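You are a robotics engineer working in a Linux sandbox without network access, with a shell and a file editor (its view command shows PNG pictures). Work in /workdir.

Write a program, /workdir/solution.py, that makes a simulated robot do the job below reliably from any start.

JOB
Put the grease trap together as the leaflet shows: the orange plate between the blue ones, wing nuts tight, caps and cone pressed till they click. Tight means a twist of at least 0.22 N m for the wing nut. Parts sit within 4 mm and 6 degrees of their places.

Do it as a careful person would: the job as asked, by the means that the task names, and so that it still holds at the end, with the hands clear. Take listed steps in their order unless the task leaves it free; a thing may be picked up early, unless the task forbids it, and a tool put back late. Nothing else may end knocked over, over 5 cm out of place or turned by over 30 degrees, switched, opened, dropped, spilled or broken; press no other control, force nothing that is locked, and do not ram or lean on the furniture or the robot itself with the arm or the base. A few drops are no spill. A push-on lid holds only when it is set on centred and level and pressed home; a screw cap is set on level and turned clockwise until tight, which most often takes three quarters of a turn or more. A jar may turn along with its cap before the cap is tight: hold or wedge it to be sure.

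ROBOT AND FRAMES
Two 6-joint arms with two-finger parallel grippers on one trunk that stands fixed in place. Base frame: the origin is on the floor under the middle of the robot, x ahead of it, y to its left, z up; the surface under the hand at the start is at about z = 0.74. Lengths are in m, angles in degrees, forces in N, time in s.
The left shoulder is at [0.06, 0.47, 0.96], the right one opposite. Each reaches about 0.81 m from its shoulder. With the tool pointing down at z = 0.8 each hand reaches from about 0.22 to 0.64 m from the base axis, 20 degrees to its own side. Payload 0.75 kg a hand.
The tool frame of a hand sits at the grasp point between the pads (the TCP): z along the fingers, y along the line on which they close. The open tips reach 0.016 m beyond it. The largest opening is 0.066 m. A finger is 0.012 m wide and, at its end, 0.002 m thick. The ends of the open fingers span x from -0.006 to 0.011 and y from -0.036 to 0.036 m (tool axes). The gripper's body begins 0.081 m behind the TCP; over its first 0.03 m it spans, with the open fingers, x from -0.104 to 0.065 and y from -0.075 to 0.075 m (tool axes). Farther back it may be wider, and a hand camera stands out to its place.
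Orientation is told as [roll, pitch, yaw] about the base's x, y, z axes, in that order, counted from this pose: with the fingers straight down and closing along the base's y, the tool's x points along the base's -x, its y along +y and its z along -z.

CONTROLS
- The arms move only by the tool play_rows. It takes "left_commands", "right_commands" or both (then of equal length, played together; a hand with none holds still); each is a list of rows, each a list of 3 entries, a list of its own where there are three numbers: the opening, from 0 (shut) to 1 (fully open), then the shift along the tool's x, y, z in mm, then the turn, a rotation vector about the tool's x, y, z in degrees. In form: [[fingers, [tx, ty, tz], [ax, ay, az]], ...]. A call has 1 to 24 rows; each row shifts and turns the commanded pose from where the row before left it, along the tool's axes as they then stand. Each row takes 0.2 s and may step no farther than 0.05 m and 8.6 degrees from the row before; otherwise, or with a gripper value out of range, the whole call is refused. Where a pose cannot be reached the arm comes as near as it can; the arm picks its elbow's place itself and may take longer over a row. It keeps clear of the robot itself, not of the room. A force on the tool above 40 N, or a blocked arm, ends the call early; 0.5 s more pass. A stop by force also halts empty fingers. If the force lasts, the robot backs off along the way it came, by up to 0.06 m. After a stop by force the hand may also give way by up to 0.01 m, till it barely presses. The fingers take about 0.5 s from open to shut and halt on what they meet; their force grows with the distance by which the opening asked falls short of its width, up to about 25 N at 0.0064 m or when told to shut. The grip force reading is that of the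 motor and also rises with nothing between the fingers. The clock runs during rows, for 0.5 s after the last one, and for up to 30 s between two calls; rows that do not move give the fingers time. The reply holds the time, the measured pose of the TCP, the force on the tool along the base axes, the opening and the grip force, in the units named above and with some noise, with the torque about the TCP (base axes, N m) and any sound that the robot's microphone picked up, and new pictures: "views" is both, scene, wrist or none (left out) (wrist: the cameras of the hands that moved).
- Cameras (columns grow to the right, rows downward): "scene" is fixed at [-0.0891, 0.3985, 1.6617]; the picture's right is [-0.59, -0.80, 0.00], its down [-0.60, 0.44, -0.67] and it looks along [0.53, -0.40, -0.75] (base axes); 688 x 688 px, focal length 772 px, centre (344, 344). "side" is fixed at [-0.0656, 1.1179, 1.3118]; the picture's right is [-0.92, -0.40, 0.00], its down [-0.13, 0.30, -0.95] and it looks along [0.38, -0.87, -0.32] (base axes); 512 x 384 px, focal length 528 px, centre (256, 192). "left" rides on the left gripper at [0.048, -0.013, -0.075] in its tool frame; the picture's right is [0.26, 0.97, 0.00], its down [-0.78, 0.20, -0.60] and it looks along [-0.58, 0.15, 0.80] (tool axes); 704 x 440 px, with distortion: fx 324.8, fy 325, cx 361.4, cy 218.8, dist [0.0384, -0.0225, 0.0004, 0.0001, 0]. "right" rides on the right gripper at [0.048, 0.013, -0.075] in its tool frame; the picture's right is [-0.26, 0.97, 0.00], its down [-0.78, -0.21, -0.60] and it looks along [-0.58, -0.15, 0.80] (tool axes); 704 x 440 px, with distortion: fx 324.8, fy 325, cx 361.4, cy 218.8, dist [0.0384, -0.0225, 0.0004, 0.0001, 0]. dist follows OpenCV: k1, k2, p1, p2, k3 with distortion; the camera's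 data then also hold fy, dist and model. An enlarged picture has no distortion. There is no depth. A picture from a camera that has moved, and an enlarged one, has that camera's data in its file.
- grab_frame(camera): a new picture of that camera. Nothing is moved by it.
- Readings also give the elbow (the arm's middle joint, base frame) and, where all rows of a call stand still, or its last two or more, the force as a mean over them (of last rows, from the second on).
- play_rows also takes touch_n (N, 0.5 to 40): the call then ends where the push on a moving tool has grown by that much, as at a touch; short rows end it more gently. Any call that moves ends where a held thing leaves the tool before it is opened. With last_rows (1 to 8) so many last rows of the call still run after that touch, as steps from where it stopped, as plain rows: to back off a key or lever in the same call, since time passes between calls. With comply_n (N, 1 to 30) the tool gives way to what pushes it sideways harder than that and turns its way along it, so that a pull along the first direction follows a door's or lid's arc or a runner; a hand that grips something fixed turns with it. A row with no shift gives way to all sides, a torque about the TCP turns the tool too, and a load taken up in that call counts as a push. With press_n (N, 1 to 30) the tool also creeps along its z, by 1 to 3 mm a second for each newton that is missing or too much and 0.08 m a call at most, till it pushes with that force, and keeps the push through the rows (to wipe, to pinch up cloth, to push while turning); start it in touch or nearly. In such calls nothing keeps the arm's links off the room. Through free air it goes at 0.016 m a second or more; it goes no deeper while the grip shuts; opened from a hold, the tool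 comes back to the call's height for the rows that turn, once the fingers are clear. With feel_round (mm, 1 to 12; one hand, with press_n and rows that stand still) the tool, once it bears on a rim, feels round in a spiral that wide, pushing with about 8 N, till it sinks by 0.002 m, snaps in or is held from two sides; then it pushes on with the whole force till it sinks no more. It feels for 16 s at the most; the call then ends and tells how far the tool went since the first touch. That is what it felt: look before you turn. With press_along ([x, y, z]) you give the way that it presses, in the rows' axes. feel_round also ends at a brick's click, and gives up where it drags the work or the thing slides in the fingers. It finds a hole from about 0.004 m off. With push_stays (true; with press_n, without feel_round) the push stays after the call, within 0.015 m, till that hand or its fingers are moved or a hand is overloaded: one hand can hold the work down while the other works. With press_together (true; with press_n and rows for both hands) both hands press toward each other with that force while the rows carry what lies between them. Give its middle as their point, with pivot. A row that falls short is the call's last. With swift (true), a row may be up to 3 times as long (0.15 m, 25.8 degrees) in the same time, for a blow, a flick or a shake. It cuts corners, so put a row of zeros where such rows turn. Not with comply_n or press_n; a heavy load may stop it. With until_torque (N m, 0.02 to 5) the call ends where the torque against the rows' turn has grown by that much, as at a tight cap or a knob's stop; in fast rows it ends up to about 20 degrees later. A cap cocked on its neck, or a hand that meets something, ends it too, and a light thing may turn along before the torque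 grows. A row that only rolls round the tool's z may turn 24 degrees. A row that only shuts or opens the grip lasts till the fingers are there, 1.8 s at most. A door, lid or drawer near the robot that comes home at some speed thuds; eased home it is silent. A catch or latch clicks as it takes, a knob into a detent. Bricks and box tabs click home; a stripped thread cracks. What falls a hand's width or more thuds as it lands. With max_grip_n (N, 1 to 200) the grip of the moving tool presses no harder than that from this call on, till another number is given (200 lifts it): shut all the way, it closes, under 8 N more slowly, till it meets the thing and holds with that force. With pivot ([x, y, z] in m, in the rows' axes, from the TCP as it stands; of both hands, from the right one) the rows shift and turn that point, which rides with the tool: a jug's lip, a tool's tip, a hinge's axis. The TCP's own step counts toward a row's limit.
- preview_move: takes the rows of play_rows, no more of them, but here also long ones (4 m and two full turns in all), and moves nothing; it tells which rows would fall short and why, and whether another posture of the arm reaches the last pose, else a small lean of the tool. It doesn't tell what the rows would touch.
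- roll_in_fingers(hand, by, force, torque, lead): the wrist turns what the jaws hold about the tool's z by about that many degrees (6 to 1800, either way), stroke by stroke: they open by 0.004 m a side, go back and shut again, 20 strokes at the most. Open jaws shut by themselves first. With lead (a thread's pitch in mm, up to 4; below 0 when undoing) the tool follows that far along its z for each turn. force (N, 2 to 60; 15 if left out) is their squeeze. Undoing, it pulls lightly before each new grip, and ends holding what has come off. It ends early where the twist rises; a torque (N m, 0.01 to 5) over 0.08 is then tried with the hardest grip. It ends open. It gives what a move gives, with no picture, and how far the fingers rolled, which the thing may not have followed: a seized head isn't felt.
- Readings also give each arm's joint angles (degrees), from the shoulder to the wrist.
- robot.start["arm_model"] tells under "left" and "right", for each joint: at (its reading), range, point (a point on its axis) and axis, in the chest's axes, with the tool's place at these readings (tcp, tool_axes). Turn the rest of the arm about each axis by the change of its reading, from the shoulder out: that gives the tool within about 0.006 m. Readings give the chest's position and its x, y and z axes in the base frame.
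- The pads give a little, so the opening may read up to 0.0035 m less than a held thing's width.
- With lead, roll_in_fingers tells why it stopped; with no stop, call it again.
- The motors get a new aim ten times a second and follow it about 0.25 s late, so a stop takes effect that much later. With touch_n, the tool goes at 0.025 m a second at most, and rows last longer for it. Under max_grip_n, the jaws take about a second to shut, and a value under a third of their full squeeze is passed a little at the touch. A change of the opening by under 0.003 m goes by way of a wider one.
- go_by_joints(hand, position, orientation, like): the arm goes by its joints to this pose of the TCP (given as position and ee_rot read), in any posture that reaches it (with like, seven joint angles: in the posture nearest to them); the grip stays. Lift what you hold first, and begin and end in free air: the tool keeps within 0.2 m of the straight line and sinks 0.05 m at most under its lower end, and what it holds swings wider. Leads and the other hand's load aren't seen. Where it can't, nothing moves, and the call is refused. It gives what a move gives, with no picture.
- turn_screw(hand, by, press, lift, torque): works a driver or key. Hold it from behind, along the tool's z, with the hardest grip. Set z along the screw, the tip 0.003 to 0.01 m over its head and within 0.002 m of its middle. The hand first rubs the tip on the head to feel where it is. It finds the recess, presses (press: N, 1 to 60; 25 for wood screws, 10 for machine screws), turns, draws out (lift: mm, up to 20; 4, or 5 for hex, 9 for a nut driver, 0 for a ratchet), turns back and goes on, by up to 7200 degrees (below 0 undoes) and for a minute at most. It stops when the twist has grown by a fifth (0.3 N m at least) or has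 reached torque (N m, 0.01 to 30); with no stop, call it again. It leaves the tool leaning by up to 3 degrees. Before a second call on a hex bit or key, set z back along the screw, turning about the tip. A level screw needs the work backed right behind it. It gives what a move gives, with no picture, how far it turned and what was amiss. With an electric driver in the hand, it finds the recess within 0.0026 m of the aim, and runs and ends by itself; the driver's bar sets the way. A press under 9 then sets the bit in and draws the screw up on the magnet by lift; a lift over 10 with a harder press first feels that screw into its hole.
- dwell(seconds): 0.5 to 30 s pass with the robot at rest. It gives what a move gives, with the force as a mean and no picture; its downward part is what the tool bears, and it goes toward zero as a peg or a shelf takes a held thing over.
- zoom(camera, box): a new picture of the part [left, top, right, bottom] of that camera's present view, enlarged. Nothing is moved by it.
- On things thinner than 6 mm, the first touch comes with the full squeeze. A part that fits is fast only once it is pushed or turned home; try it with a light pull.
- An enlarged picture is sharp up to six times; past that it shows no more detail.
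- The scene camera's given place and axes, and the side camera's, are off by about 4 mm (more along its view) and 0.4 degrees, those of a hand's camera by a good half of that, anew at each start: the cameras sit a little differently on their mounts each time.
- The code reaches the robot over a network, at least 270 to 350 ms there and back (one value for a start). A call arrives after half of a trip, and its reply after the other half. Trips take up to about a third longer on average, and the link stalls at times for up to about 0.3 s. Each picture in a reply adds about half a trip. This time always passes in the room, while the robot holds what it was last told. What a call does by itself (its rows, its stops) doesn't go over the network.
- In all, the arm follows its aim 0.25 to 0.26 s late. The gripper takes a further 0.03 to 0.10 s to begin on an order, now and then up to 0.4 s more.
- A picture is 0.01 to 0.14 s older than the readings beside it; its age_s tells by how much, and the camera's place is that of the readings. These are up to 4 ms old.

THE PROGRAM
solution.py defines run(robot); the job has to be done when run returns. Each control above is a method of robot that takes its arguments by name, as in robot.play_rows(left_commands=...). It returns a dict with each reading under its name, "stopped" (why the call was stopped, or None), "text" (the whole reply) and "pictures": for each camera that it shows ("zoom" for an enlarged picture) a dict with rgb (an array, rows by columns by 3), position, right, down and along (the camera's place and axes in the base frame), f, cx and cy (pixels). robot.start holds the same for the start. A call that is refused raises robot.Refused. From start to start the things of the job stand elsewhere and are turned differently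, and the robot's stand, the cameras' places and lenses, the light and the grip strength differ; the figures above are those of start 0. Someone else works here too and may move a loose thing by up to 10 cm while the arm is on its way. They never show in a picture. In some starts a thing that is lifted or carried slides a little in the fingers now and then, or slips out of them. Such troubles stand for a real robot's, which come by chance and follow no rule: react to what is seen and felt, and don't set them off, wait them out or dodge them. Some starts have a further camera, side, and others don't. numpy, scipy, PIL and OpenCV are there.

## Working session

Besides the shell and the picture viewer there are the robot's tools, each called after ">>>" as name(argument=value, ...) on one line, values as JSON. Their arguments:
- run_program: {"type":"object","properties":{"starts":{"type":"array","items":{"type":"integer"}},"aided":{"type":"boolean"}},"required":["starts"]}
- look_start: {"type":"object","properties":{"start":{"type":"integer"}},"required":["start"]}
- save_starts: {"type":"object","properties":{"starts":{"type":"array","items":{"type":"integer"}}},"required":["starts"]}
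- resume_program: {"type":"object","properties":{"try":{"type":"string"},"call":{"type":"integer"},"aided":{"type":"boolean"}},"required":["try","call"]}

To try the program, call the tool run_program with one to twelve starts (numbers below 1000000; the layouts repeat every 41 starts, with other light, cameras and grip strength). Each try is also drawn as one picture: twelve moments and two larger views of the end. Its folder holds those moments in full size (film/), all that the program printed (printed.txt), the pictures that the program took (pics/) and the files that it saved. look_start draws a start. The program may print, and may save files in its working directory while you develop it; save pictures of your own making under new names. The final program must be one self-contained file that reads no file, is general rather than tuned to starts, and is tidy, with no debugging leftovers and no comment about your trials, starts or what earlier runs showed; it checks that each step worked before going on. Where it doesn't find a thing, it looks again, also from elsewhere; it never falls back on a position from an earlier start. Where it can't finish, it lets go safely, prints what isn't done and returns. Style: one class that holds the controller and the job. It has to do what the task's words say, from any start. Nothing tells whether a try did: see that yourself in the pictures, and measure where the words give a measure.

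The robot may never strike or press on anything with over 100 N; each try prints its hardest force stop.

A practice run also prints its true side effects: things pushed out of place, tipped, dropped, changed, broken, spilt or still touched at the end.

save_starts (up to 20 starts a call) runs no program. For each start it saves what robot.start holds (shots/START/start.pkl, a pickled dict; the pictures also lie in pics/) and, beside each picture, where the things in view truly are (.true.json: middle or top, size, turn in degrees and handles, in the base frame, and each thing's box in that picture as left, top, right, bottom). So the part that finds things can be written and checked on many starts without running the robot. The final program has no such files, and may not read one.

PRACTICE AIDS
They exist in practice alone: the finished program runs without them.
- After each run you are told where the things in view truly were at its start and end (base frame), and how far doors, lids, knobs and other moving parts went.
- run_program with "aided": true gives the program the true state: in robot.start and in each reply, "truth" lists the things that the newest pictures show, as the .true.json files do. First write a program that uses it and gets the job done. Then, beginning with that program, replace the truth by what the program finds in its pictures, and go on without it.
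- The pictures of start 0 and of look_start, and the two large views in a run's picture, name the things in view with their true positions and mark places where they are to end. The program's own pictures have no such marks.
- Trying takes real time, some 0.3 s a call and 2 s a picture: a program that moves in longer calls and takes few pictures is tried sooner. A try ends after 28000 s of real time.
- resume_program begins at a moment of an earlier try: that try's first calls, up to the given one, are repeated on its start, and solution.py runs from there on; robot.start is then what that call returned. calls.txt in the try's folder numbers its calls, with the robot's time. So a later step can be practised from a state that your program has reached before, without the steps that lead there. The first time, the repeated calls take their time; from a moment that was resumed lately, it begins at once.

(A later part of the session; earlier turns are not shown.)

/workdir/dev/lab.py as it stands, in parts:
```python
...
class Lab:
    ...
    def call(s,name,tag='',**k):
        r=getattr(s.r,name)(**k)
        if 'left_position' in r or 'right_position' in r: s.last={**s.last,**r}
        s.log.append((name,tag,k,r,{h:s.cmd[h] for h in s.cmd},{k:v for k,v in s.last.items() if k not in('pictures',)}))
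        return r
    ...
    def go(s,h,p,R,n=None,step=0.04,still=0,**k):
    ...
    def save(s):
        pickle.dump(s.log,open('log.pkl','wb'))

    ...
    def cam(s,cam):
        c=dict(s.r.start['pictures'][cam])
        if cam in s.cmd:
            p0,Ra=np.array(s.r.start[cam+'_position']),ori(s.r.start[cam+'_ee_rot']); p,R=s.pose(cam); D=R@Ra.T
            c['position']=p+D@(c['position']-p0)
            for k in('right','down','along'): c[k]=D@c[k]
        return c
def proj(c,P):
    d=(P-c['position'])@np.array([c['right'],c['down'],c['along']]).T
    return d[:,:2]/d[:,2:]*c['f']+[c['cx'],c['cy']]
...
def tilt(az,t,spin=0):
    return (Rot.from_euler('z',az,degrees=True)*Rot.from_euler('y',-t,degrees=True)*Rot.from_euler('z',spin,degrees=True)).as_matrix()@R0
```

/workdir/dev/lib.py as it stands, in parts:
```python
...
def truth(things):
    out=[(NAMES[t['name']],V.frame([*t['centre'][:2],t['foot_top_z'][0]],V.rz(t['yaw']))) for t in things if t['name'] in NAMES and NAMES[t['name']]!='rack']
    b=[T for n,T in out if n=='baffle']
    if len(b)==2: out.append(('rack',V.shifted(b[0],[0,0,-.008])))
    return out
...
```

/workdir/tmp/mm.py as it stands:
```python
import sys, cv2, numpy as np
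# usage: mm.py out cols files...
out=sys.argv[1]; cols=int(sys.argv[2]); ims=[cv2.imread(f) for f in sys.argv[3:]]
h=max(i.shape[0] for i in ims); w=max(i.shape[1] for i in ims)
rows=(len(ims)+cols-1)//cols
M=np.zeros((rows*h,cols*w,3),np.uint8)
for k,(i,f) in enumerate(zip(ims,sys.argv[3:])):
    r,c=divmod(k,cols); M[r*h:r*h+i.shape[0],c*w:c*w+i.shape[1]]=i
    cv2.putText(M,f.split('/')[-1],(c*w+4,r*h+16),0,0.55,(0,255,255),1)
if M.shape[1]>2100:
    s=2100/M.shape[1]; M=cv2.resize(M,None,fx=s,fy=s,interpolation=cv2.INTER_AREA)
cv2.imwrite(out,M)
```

View /workdir/tmp/m.png

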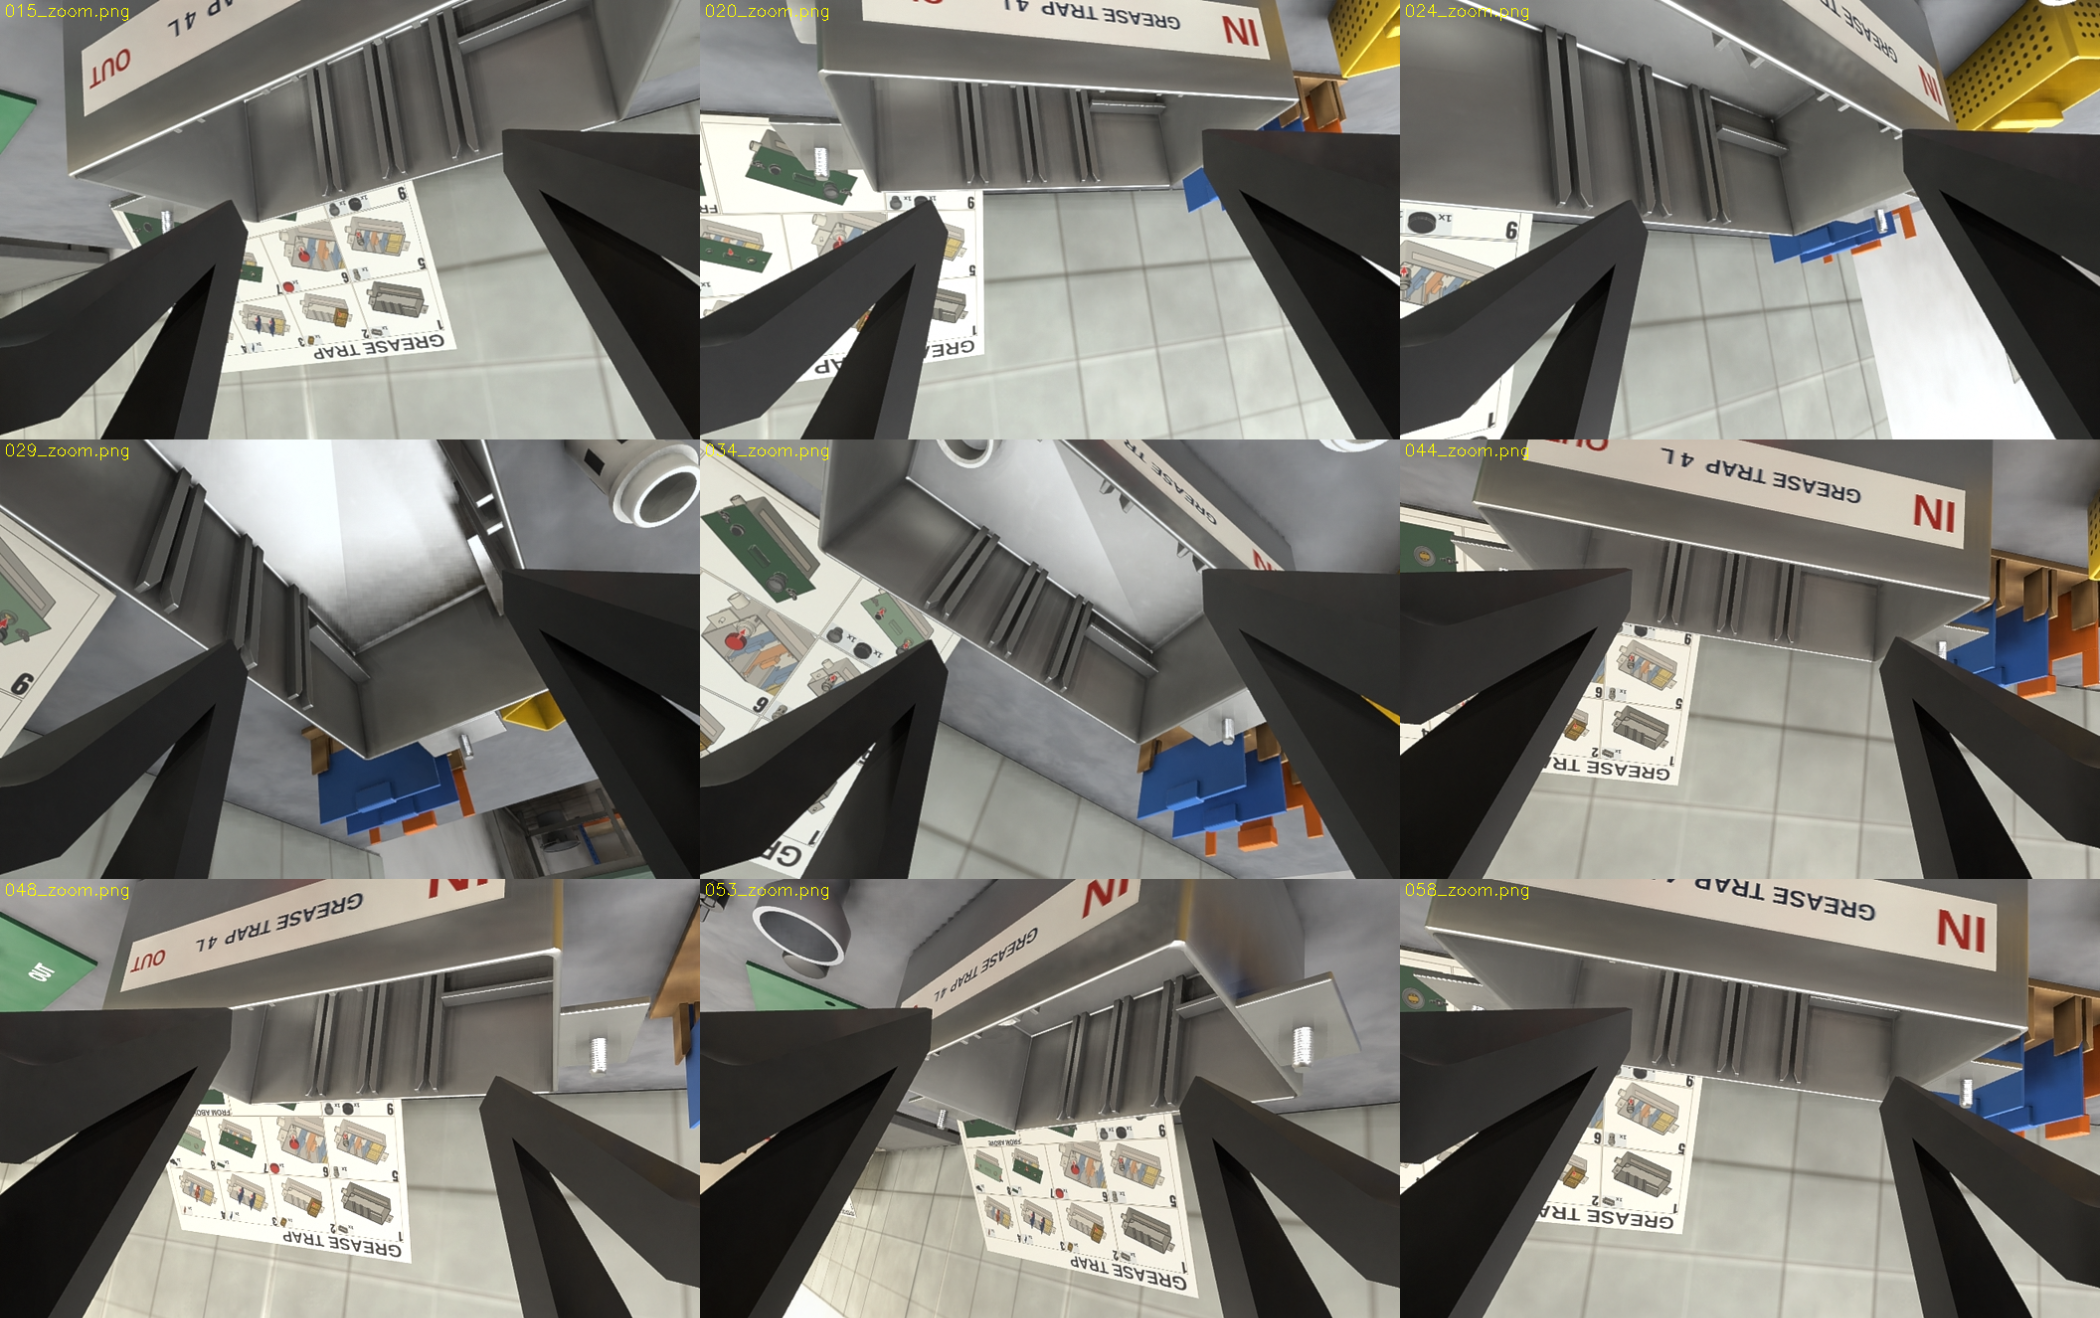

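```bash
cd /workdir; cat > tmp/lay.py <<'EOF'
import sys; sys.path.insert(0,'/workdir/dev')
from lib import *
for st in range(41):
    p=pickle.load(open(f'shots/{st}/start.pkl','rb')); th={}
    for f in glob.glob(f'shots/{st}/pics/*.true.json'):
        for t in json.load(open(f))['things']: th[(t['name'],tuple(t['centre']))]=t
    T=truth(th.values()); g=lambda n:[t[:2,3] for m,t in T if m==n]
    L=np.array([.06,.47]);R=np.array([.06,-.47]); d=lambda a,b:[round(float(np.linalg.norm(x-b)),2) for x in a]
    print(st,g('tank')[0],'cam',np.round(p['pictures']['scene']['position'],1),'side' if 'side' in p['pictures'] else '    ','nutL',d(g('nut'),L),'pipeR',d(g('pipe'),R),'capR',d(g('cap'),R),'plates',d(g('baffle')+g('weir'),L),'lid',d(g('lid'),R),'bask',d(g('basket'),L))
EOF
python tmp/lay.py
```

```text
0 [ 0.54 -0.05] cam [-0.1  0.4  1.7] side nutL [0.57, 0.57] pipeR [0.65] capR [0.53] plates [0.57, 0.61, 0.54] lid [0.43] bask [0.35]
1 [ 0.54 -0.05] cam [-0.   0.7  1.8] side nutL [0.61, 0.77] pipeR [0.58] capR [0.52] plates [0.64, 0.66, 0.62] lid [0.41] bask [0.46]
2 [ 0.58 -0.05] cam [ 0.4 -0.9  1.6] side nutL [0.62, 0.67] pipeR [0.77] capR [0.54] plates [0.68, 0.66, 0.7] lid [0.47] bask [0.57]
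3 [ 0.54 -0.05] cam [-0.2  0.6  2. ] side nutL [0.56, 0.65] pipeR [0.68] capR [0.53] plates [0.6, 0.58, 0.62] lid [0.39] bask [0.45]
4 [ 0.54 -0.05] cam [-0.  -1.2  1.7] side nutL [0.5, 0.63] pipeR [0.67] capR [0.58] plates [0.61, 0.65, 0.57] lid [0.45] bask [0.47]
5 [ 0.54 -0.05] cam [0.2 0.8 1.4] side nutL [0.56, 0.66] pipeR [0.6] capR [0.56] plates [0.51, 0.56, 0.47] lid [0.39] bask [0.36]
6 [ 0.64 -0.05] cam [-0.1  0.9  2.1] side nutL [0.63, 0.73] pipeR [0.41] capR [0.6] plates [0.6, 0.61, 0.61] lid [0.52] bask [0.48]
7 [ 0.54 -0.15] cam [-0.2  0.8  2.1] side nutL [0.6, 0.73] pipeR [0.29] capR [0.5] plates [0.67, 0.67, 0.66] lid [0.42] bask [0.49]
8 [ 0.64 -0.1 ] cam [ 0.2 -0.9  1.5] side nutL [0.71, 0.77] pipeR [0.73] capR [0.57] plates [0.58, 0.61, 0.57] lid [0.5] bask [0.6]
9 [0.58 0.  ] cam [ 0.1 -0.8  2.1] side nutL [0.56, 0.65] pipeR [0.86] capR [0.58] plates [0.57, 0.58, 0.58] lid [0.49] bask [0.5]
10 [0.58 0.  ] cam [ 0.3 -0.6  1.7] side nutL [0.6, 0.55] pipeR [0.42] capR [0.58] plates [0.69, 0.67, 0.72] lid [0.5] bask [0.48]
11 [ 0.54 -0.05] cam [-0.   0.8  1.8] side nutL [0.62, 0.67] pipeR [0.81] capR [0.5] plates [0.58, 0.62, 0.54] lid [0.38] bask [0.55]
12 [ 0.58 -0.1 ] cam [-0.4  1.   1.8] side nutL [0.65, 0.77] pipeR [0.56] capR [0.52] plates [0.65, 0.69, 0.62] lid [0.42] bask [0.42]
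13 [ 0.48 -0.15] cam [-0.4  0.6  1.6] side nutL [0.77, 0.84] pipeR [0.45] capR [0.38] plates [0.6, 0.6, 0.61] lid [0.41] bask [0.45]
14 [ 0.54 -0.05] cam [ 0.3 -0.8  1.6] side nutL [0.56, 0.73] pipeR [0.59] capR [0.55] plates [0.54, 0.54, 0.54] lid [0.4] bask [0.38]
15 [ 0.54 -0.05] cam [-0.   0.8  1.7] side nutL [0.56, 0.66] pipeR [0.34] capR [0.54] plates [0.63, 0.63, 0.63] lid [0.37] bask [0.45]
16 [ 0.58 -0.1 ] cam [ 0.1 -0.9  1.5] side nutL [0.67, 0.82] pipeR [0.57] capR [0.56] plates [0.56, 0.6, 0.52] lid [0.44] bask [0.44]
17 [ 0.58 -0.05] cam [-0.3  1.3  2.2] side nutL [0.6, 0.63] pipeR [0.63] capR [0.56] plates [0.67, 0.69, 0.65] lid [0.44] bask [0.47]
18 [ 0.48 -0.05] cam [ 0.2 -0.9  1.6] side nutL [0.55, 0.77] pipeR [0.78] capR [0.52] plates [0.44, 0.47, 0.42] lid [0.4] bask [0.43]
19 [ 0.64 -0.1 ] cam [-0.   0.5  1.9] side nutL [0.71, 0.76] pipeR [0.37] capR [0.55] plates [0.59, 0.64, 0.55] lid [0.51] bask [0.59]
20 [0.58 0.  ] cam [ 0.2 -0.7  1.8] side nutL [0.58, 0.56] pipeR [0.73] capR [0.6] plates [0.54, 0.53, 0.55] lid [0.46] bask [0.44]
21 [0.58 0.  ] cam [ 0.4 -0.8  1.6] side nutL [0.56, 0.62] pipeR [0.81] capR [0.6] plates [0.57, 0.59, 0.56] lid [0.47] bask [0.5]
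22 [0.54 0.  ] cam [ 0.1 -0.6  1.8] side nutL [0.51, 0.59] pipeR [0.36] capR [0.53] plates [0.53, 0.55, 0.51] lid [0.42] bask [0.37]
23 [0.54 0.05] cam [-0.1  1.   2.1] side nutL [0.43, 0.62] pipeR [0.68] capR [0.57] plates [0.57, 0.57, 0.58] lid [0.43] bask [0.36]
24 [ 0.58 -0.1 ] cam [-0.   0.8  1.7] side nutL [0.67, 0.8] pipeR [0.76] capR [0.51] plates [0.56, 0.58, 0.54] lid [0.47] bask [0.58]
25 [0.54 0.05] cam [-0.5 -1.1  1.9] side nutL [0.48, 0.59] pipeR [0.72] capR [0.63] plates [0.55, 0.53, 0.58] lid [0.43] bask [0.39]
26 [ 0.58 -0.15] cam [-0.2  0.9  2. ] side nutL [0.65, 0.81] pipeR [0.62] capR [0.46] plates [0.58, 0.62, 0.55] lid [0.5] bask [0.55]
27 [ 0.54 -0.05] cam [ 0.3 -0.9  1.6] side nutL [0.56, 0.66] pipeR [0.84] capR [0.55] plates [0.65, 0.67, 0.62] lid [0.43] bask [0.47]
28 [ 0.54 -0.05] cam [-0.1  0.7  1.9] side nutL [0.56, 0.62] pipeR [0.58] capR [0.55] plates [0.61, 0.64, 0.58] lid [0.4] bask [0.43]
29 [0.58 0.  ] cam [ 0.3 -0.9  1.6] side nutL [0.59, 0.7] pipeR [0.9] capR [0.57] plates [0.59, 0.6, 0.59] lid [0.46] bask [0.51]
30 [ 0.54 -0.05] cam [-0.1  0.7  1.8] side nutL [0.55, 0.72] pipeR [0.86] capR [0.54] plates [0.61, 0.63, 0.6] lid [0.41] bask [0.48]
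31 [ 0.54 -0.05] cam [-0.2  0.7  1.8] side nutL [0.59, 0.65] pipeR [0.81] capR [0.55] plates [0.58, 0.62, 0.54] lid [0.33] bask [0.49]
32 [ 0.58 -0.05] cam [-0.1  0.4  2. ] side nutL [0.59, 0.69] pipeR [0.6] capR [0.57] plates [0.65, 0.68, 0.61] lid [0.47] bask [0.43]
33 [ 0.58 -0.05] cam [ 0.2 -0.8  1.6] side nutL [0.58, 0.67] pipeR [0.59] capR [0.56] plates [0.64, 0.66, 0.62] lid [0.46] bask [0.46]
34 [ 0.58 -0.1 ] cam [-0.2  0.5  1.8] side nutL [0.68, 0.79] pipeR [0.57] capR [0.53] plates [0.64, 0.63, 0.65] lid [0.44] bask [0.46]Traceback (most recent call last):
  File "/workdir/tmp/lay.py", line 9, in <module>
    print(st,g('tank')[0],'cam',np.round(p['pictures']['scene']['position'],1),'side' if 'side' in p['pictures'] else '    ','nutL',d(g('nut'),L),'pipeR',d(g('pipe'),R),'capR',d(g('cap'),R),'plates',d(g('baffle')+g('weir'),L),'lid',d(g('lid'),R),'bask',d(g('basket'),L))
             ~~~~~~~~~^^^
IndexError: list index out of range
```

```bash
cd /workdir; cat > solution.py <<'EOF'
import sys; sys.path.insert(0,'/workdir/dev')
from lab import *
from kin import *
import io, contextlib
def run(robot):
  with contextlib.redirect_stdout(io.StringIO()):
    L=Lab(robot)
    T={t['name']:t for t in robot.start['truth']}
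    tk=np.array([*T['grease trap tank']['centre'][:2],.74]); ld=np.array(T['trap lid']['centre'])
    W=lambda x,y,z: tk+np.array([y,-x,z])/1000
    def zoom(cam,p,half,tag):
        c=L.cam(cam); m=proj(c,np.array([p]))[0]; H,Wd=c['rgb'].shape[:2]; h=np.array([half,half*H/Wd]); m=np.clip(m,h,[Wd,H]-h)
        L.call('zoom',tag=tag,camera=cam,box=[int(v) for v in(*(m-h),*(m+h))])
    L.go('left',[0.25,0.75,1.05],[0,0,0])
    for k,(p,R) in enumerate([(W(10,-70,210),tilt(0,0)),(W(0,-120,170),tilt(0,0)),(W(70,0,200),tilt(90,0)),(W(90,-40,190),tilt(40,-15))]):
        L.go('right',p,R,still=3)
        L.call('zoom',tag=f'wide{k}',camera='right',box=[0,0,704,440])
        for q in [[W(-48,68,105),W(2,68,105),W(52,68,105),W(52,-68,115)],[W(-48,68,105),W(52,68,105),W(-80,68,45)],[W(52,68,115),W(52,-68,115),W(2,-68,115),W(-152,0,125)],[W(98,0,25),W(52,68,110),W(52,-68,115)]][k]: zoom('right',q,75,f'd{k}')
    L.go('right',ld+[-.17,0,.08],tilt(0,15),still=3); L.call('zoom',tag='lid',camera='right',box=[0,0,704,440])
    L.go('right',ld+[-.03,0,.15],tilt(0,0),still=3); L.call('zoom',tag='lid',camera='right',box=[0,0,704,440])
    L.save()
EOF
```

```text
(no output)
```

>>> run_program(starts=[18], aided=true)

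```text
start 18: the program ran to its end; ended at 33 s after 27 calls; force stops 0; side effects: none; picture: runs/012_start18/film.png
truly, at the start (base frame, m): baffle plate middle [0.457, 0.278, 0.801], turned -93.0 degrees; weir plate middle [0.46, 0.333, 0.801], turned -93.0 degrees; baffle plate middle [0.454, 0.223, 0.801], turned -93.0 degrees; scrap basket middle [0.306, 0.122, 0.774], turned -10.0 degrees; standpipe middle [0.325, 0.263, 0.782], turned -25.0 degrees; trap lid middle [0.457, -0.497, 0.756], turned -27.0 degrees; pipe cap middle [0.368, -0.054, 0.748], turned 78.0 degrees; wing nut middle [0.355, 0.002, 0.752], turned -160.0 degrees; wing nut middle [0.297, -0.261, 0.752], turned -112.0 degrees; inlet cone middle [0.356, -0.181, 0.768], turned 87.0 degrees; vent cap middle [0.273, -0.182, 0.749], turned 71.0 degrees; grease trap tank middle [0.485, -0.05, 0.808], turned -90.0 degrees; slotted drying block middle [0.457, 0.278, 0.767], turned -93.0 degrees
truly, at the end (base frame, m): baffle plate middle [0.457, 0.278, 0.801], turned -93.0 degrees; weir plate middle [0.46, 0.333, 0.801], turned -93.0 degrees; baffle plate middle [0.454, 0.223, 0.801], turned -93.0 degrees; scrap basket middle [0.306, 0.122, 0.774], turned -10.0 degrees; standpipe middle [0.325, 0.263, 0.782], turned -25.0 degrees; trap lid middle [0.457, -0.497, 0.756], turned -27.0 degrees; pipe cap middle [0.368, -0.054, 0.748], turned 78.0 degrees; wing nut middle [0.355, 0.002, 0.752], turned -160.0 degrees; wing nut middle [0.297, -0.261, 0.752], turned -112.0 degrees; inlet cone middle [0.356, -0.181, 0.768], turned 87.0 degrees; vent cap middle [0.273, -0.182, 0.749], turned 71.0 degrees; grease trap leaflet middle [0.777, -0.275, 0.873], turned -89.0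 degrees
```

```bash
cd /workdir; python tmp/mm.py tmp/m.png 4 runs/012_start18/pics/*_zoom.png
```

```text
(no output)
```

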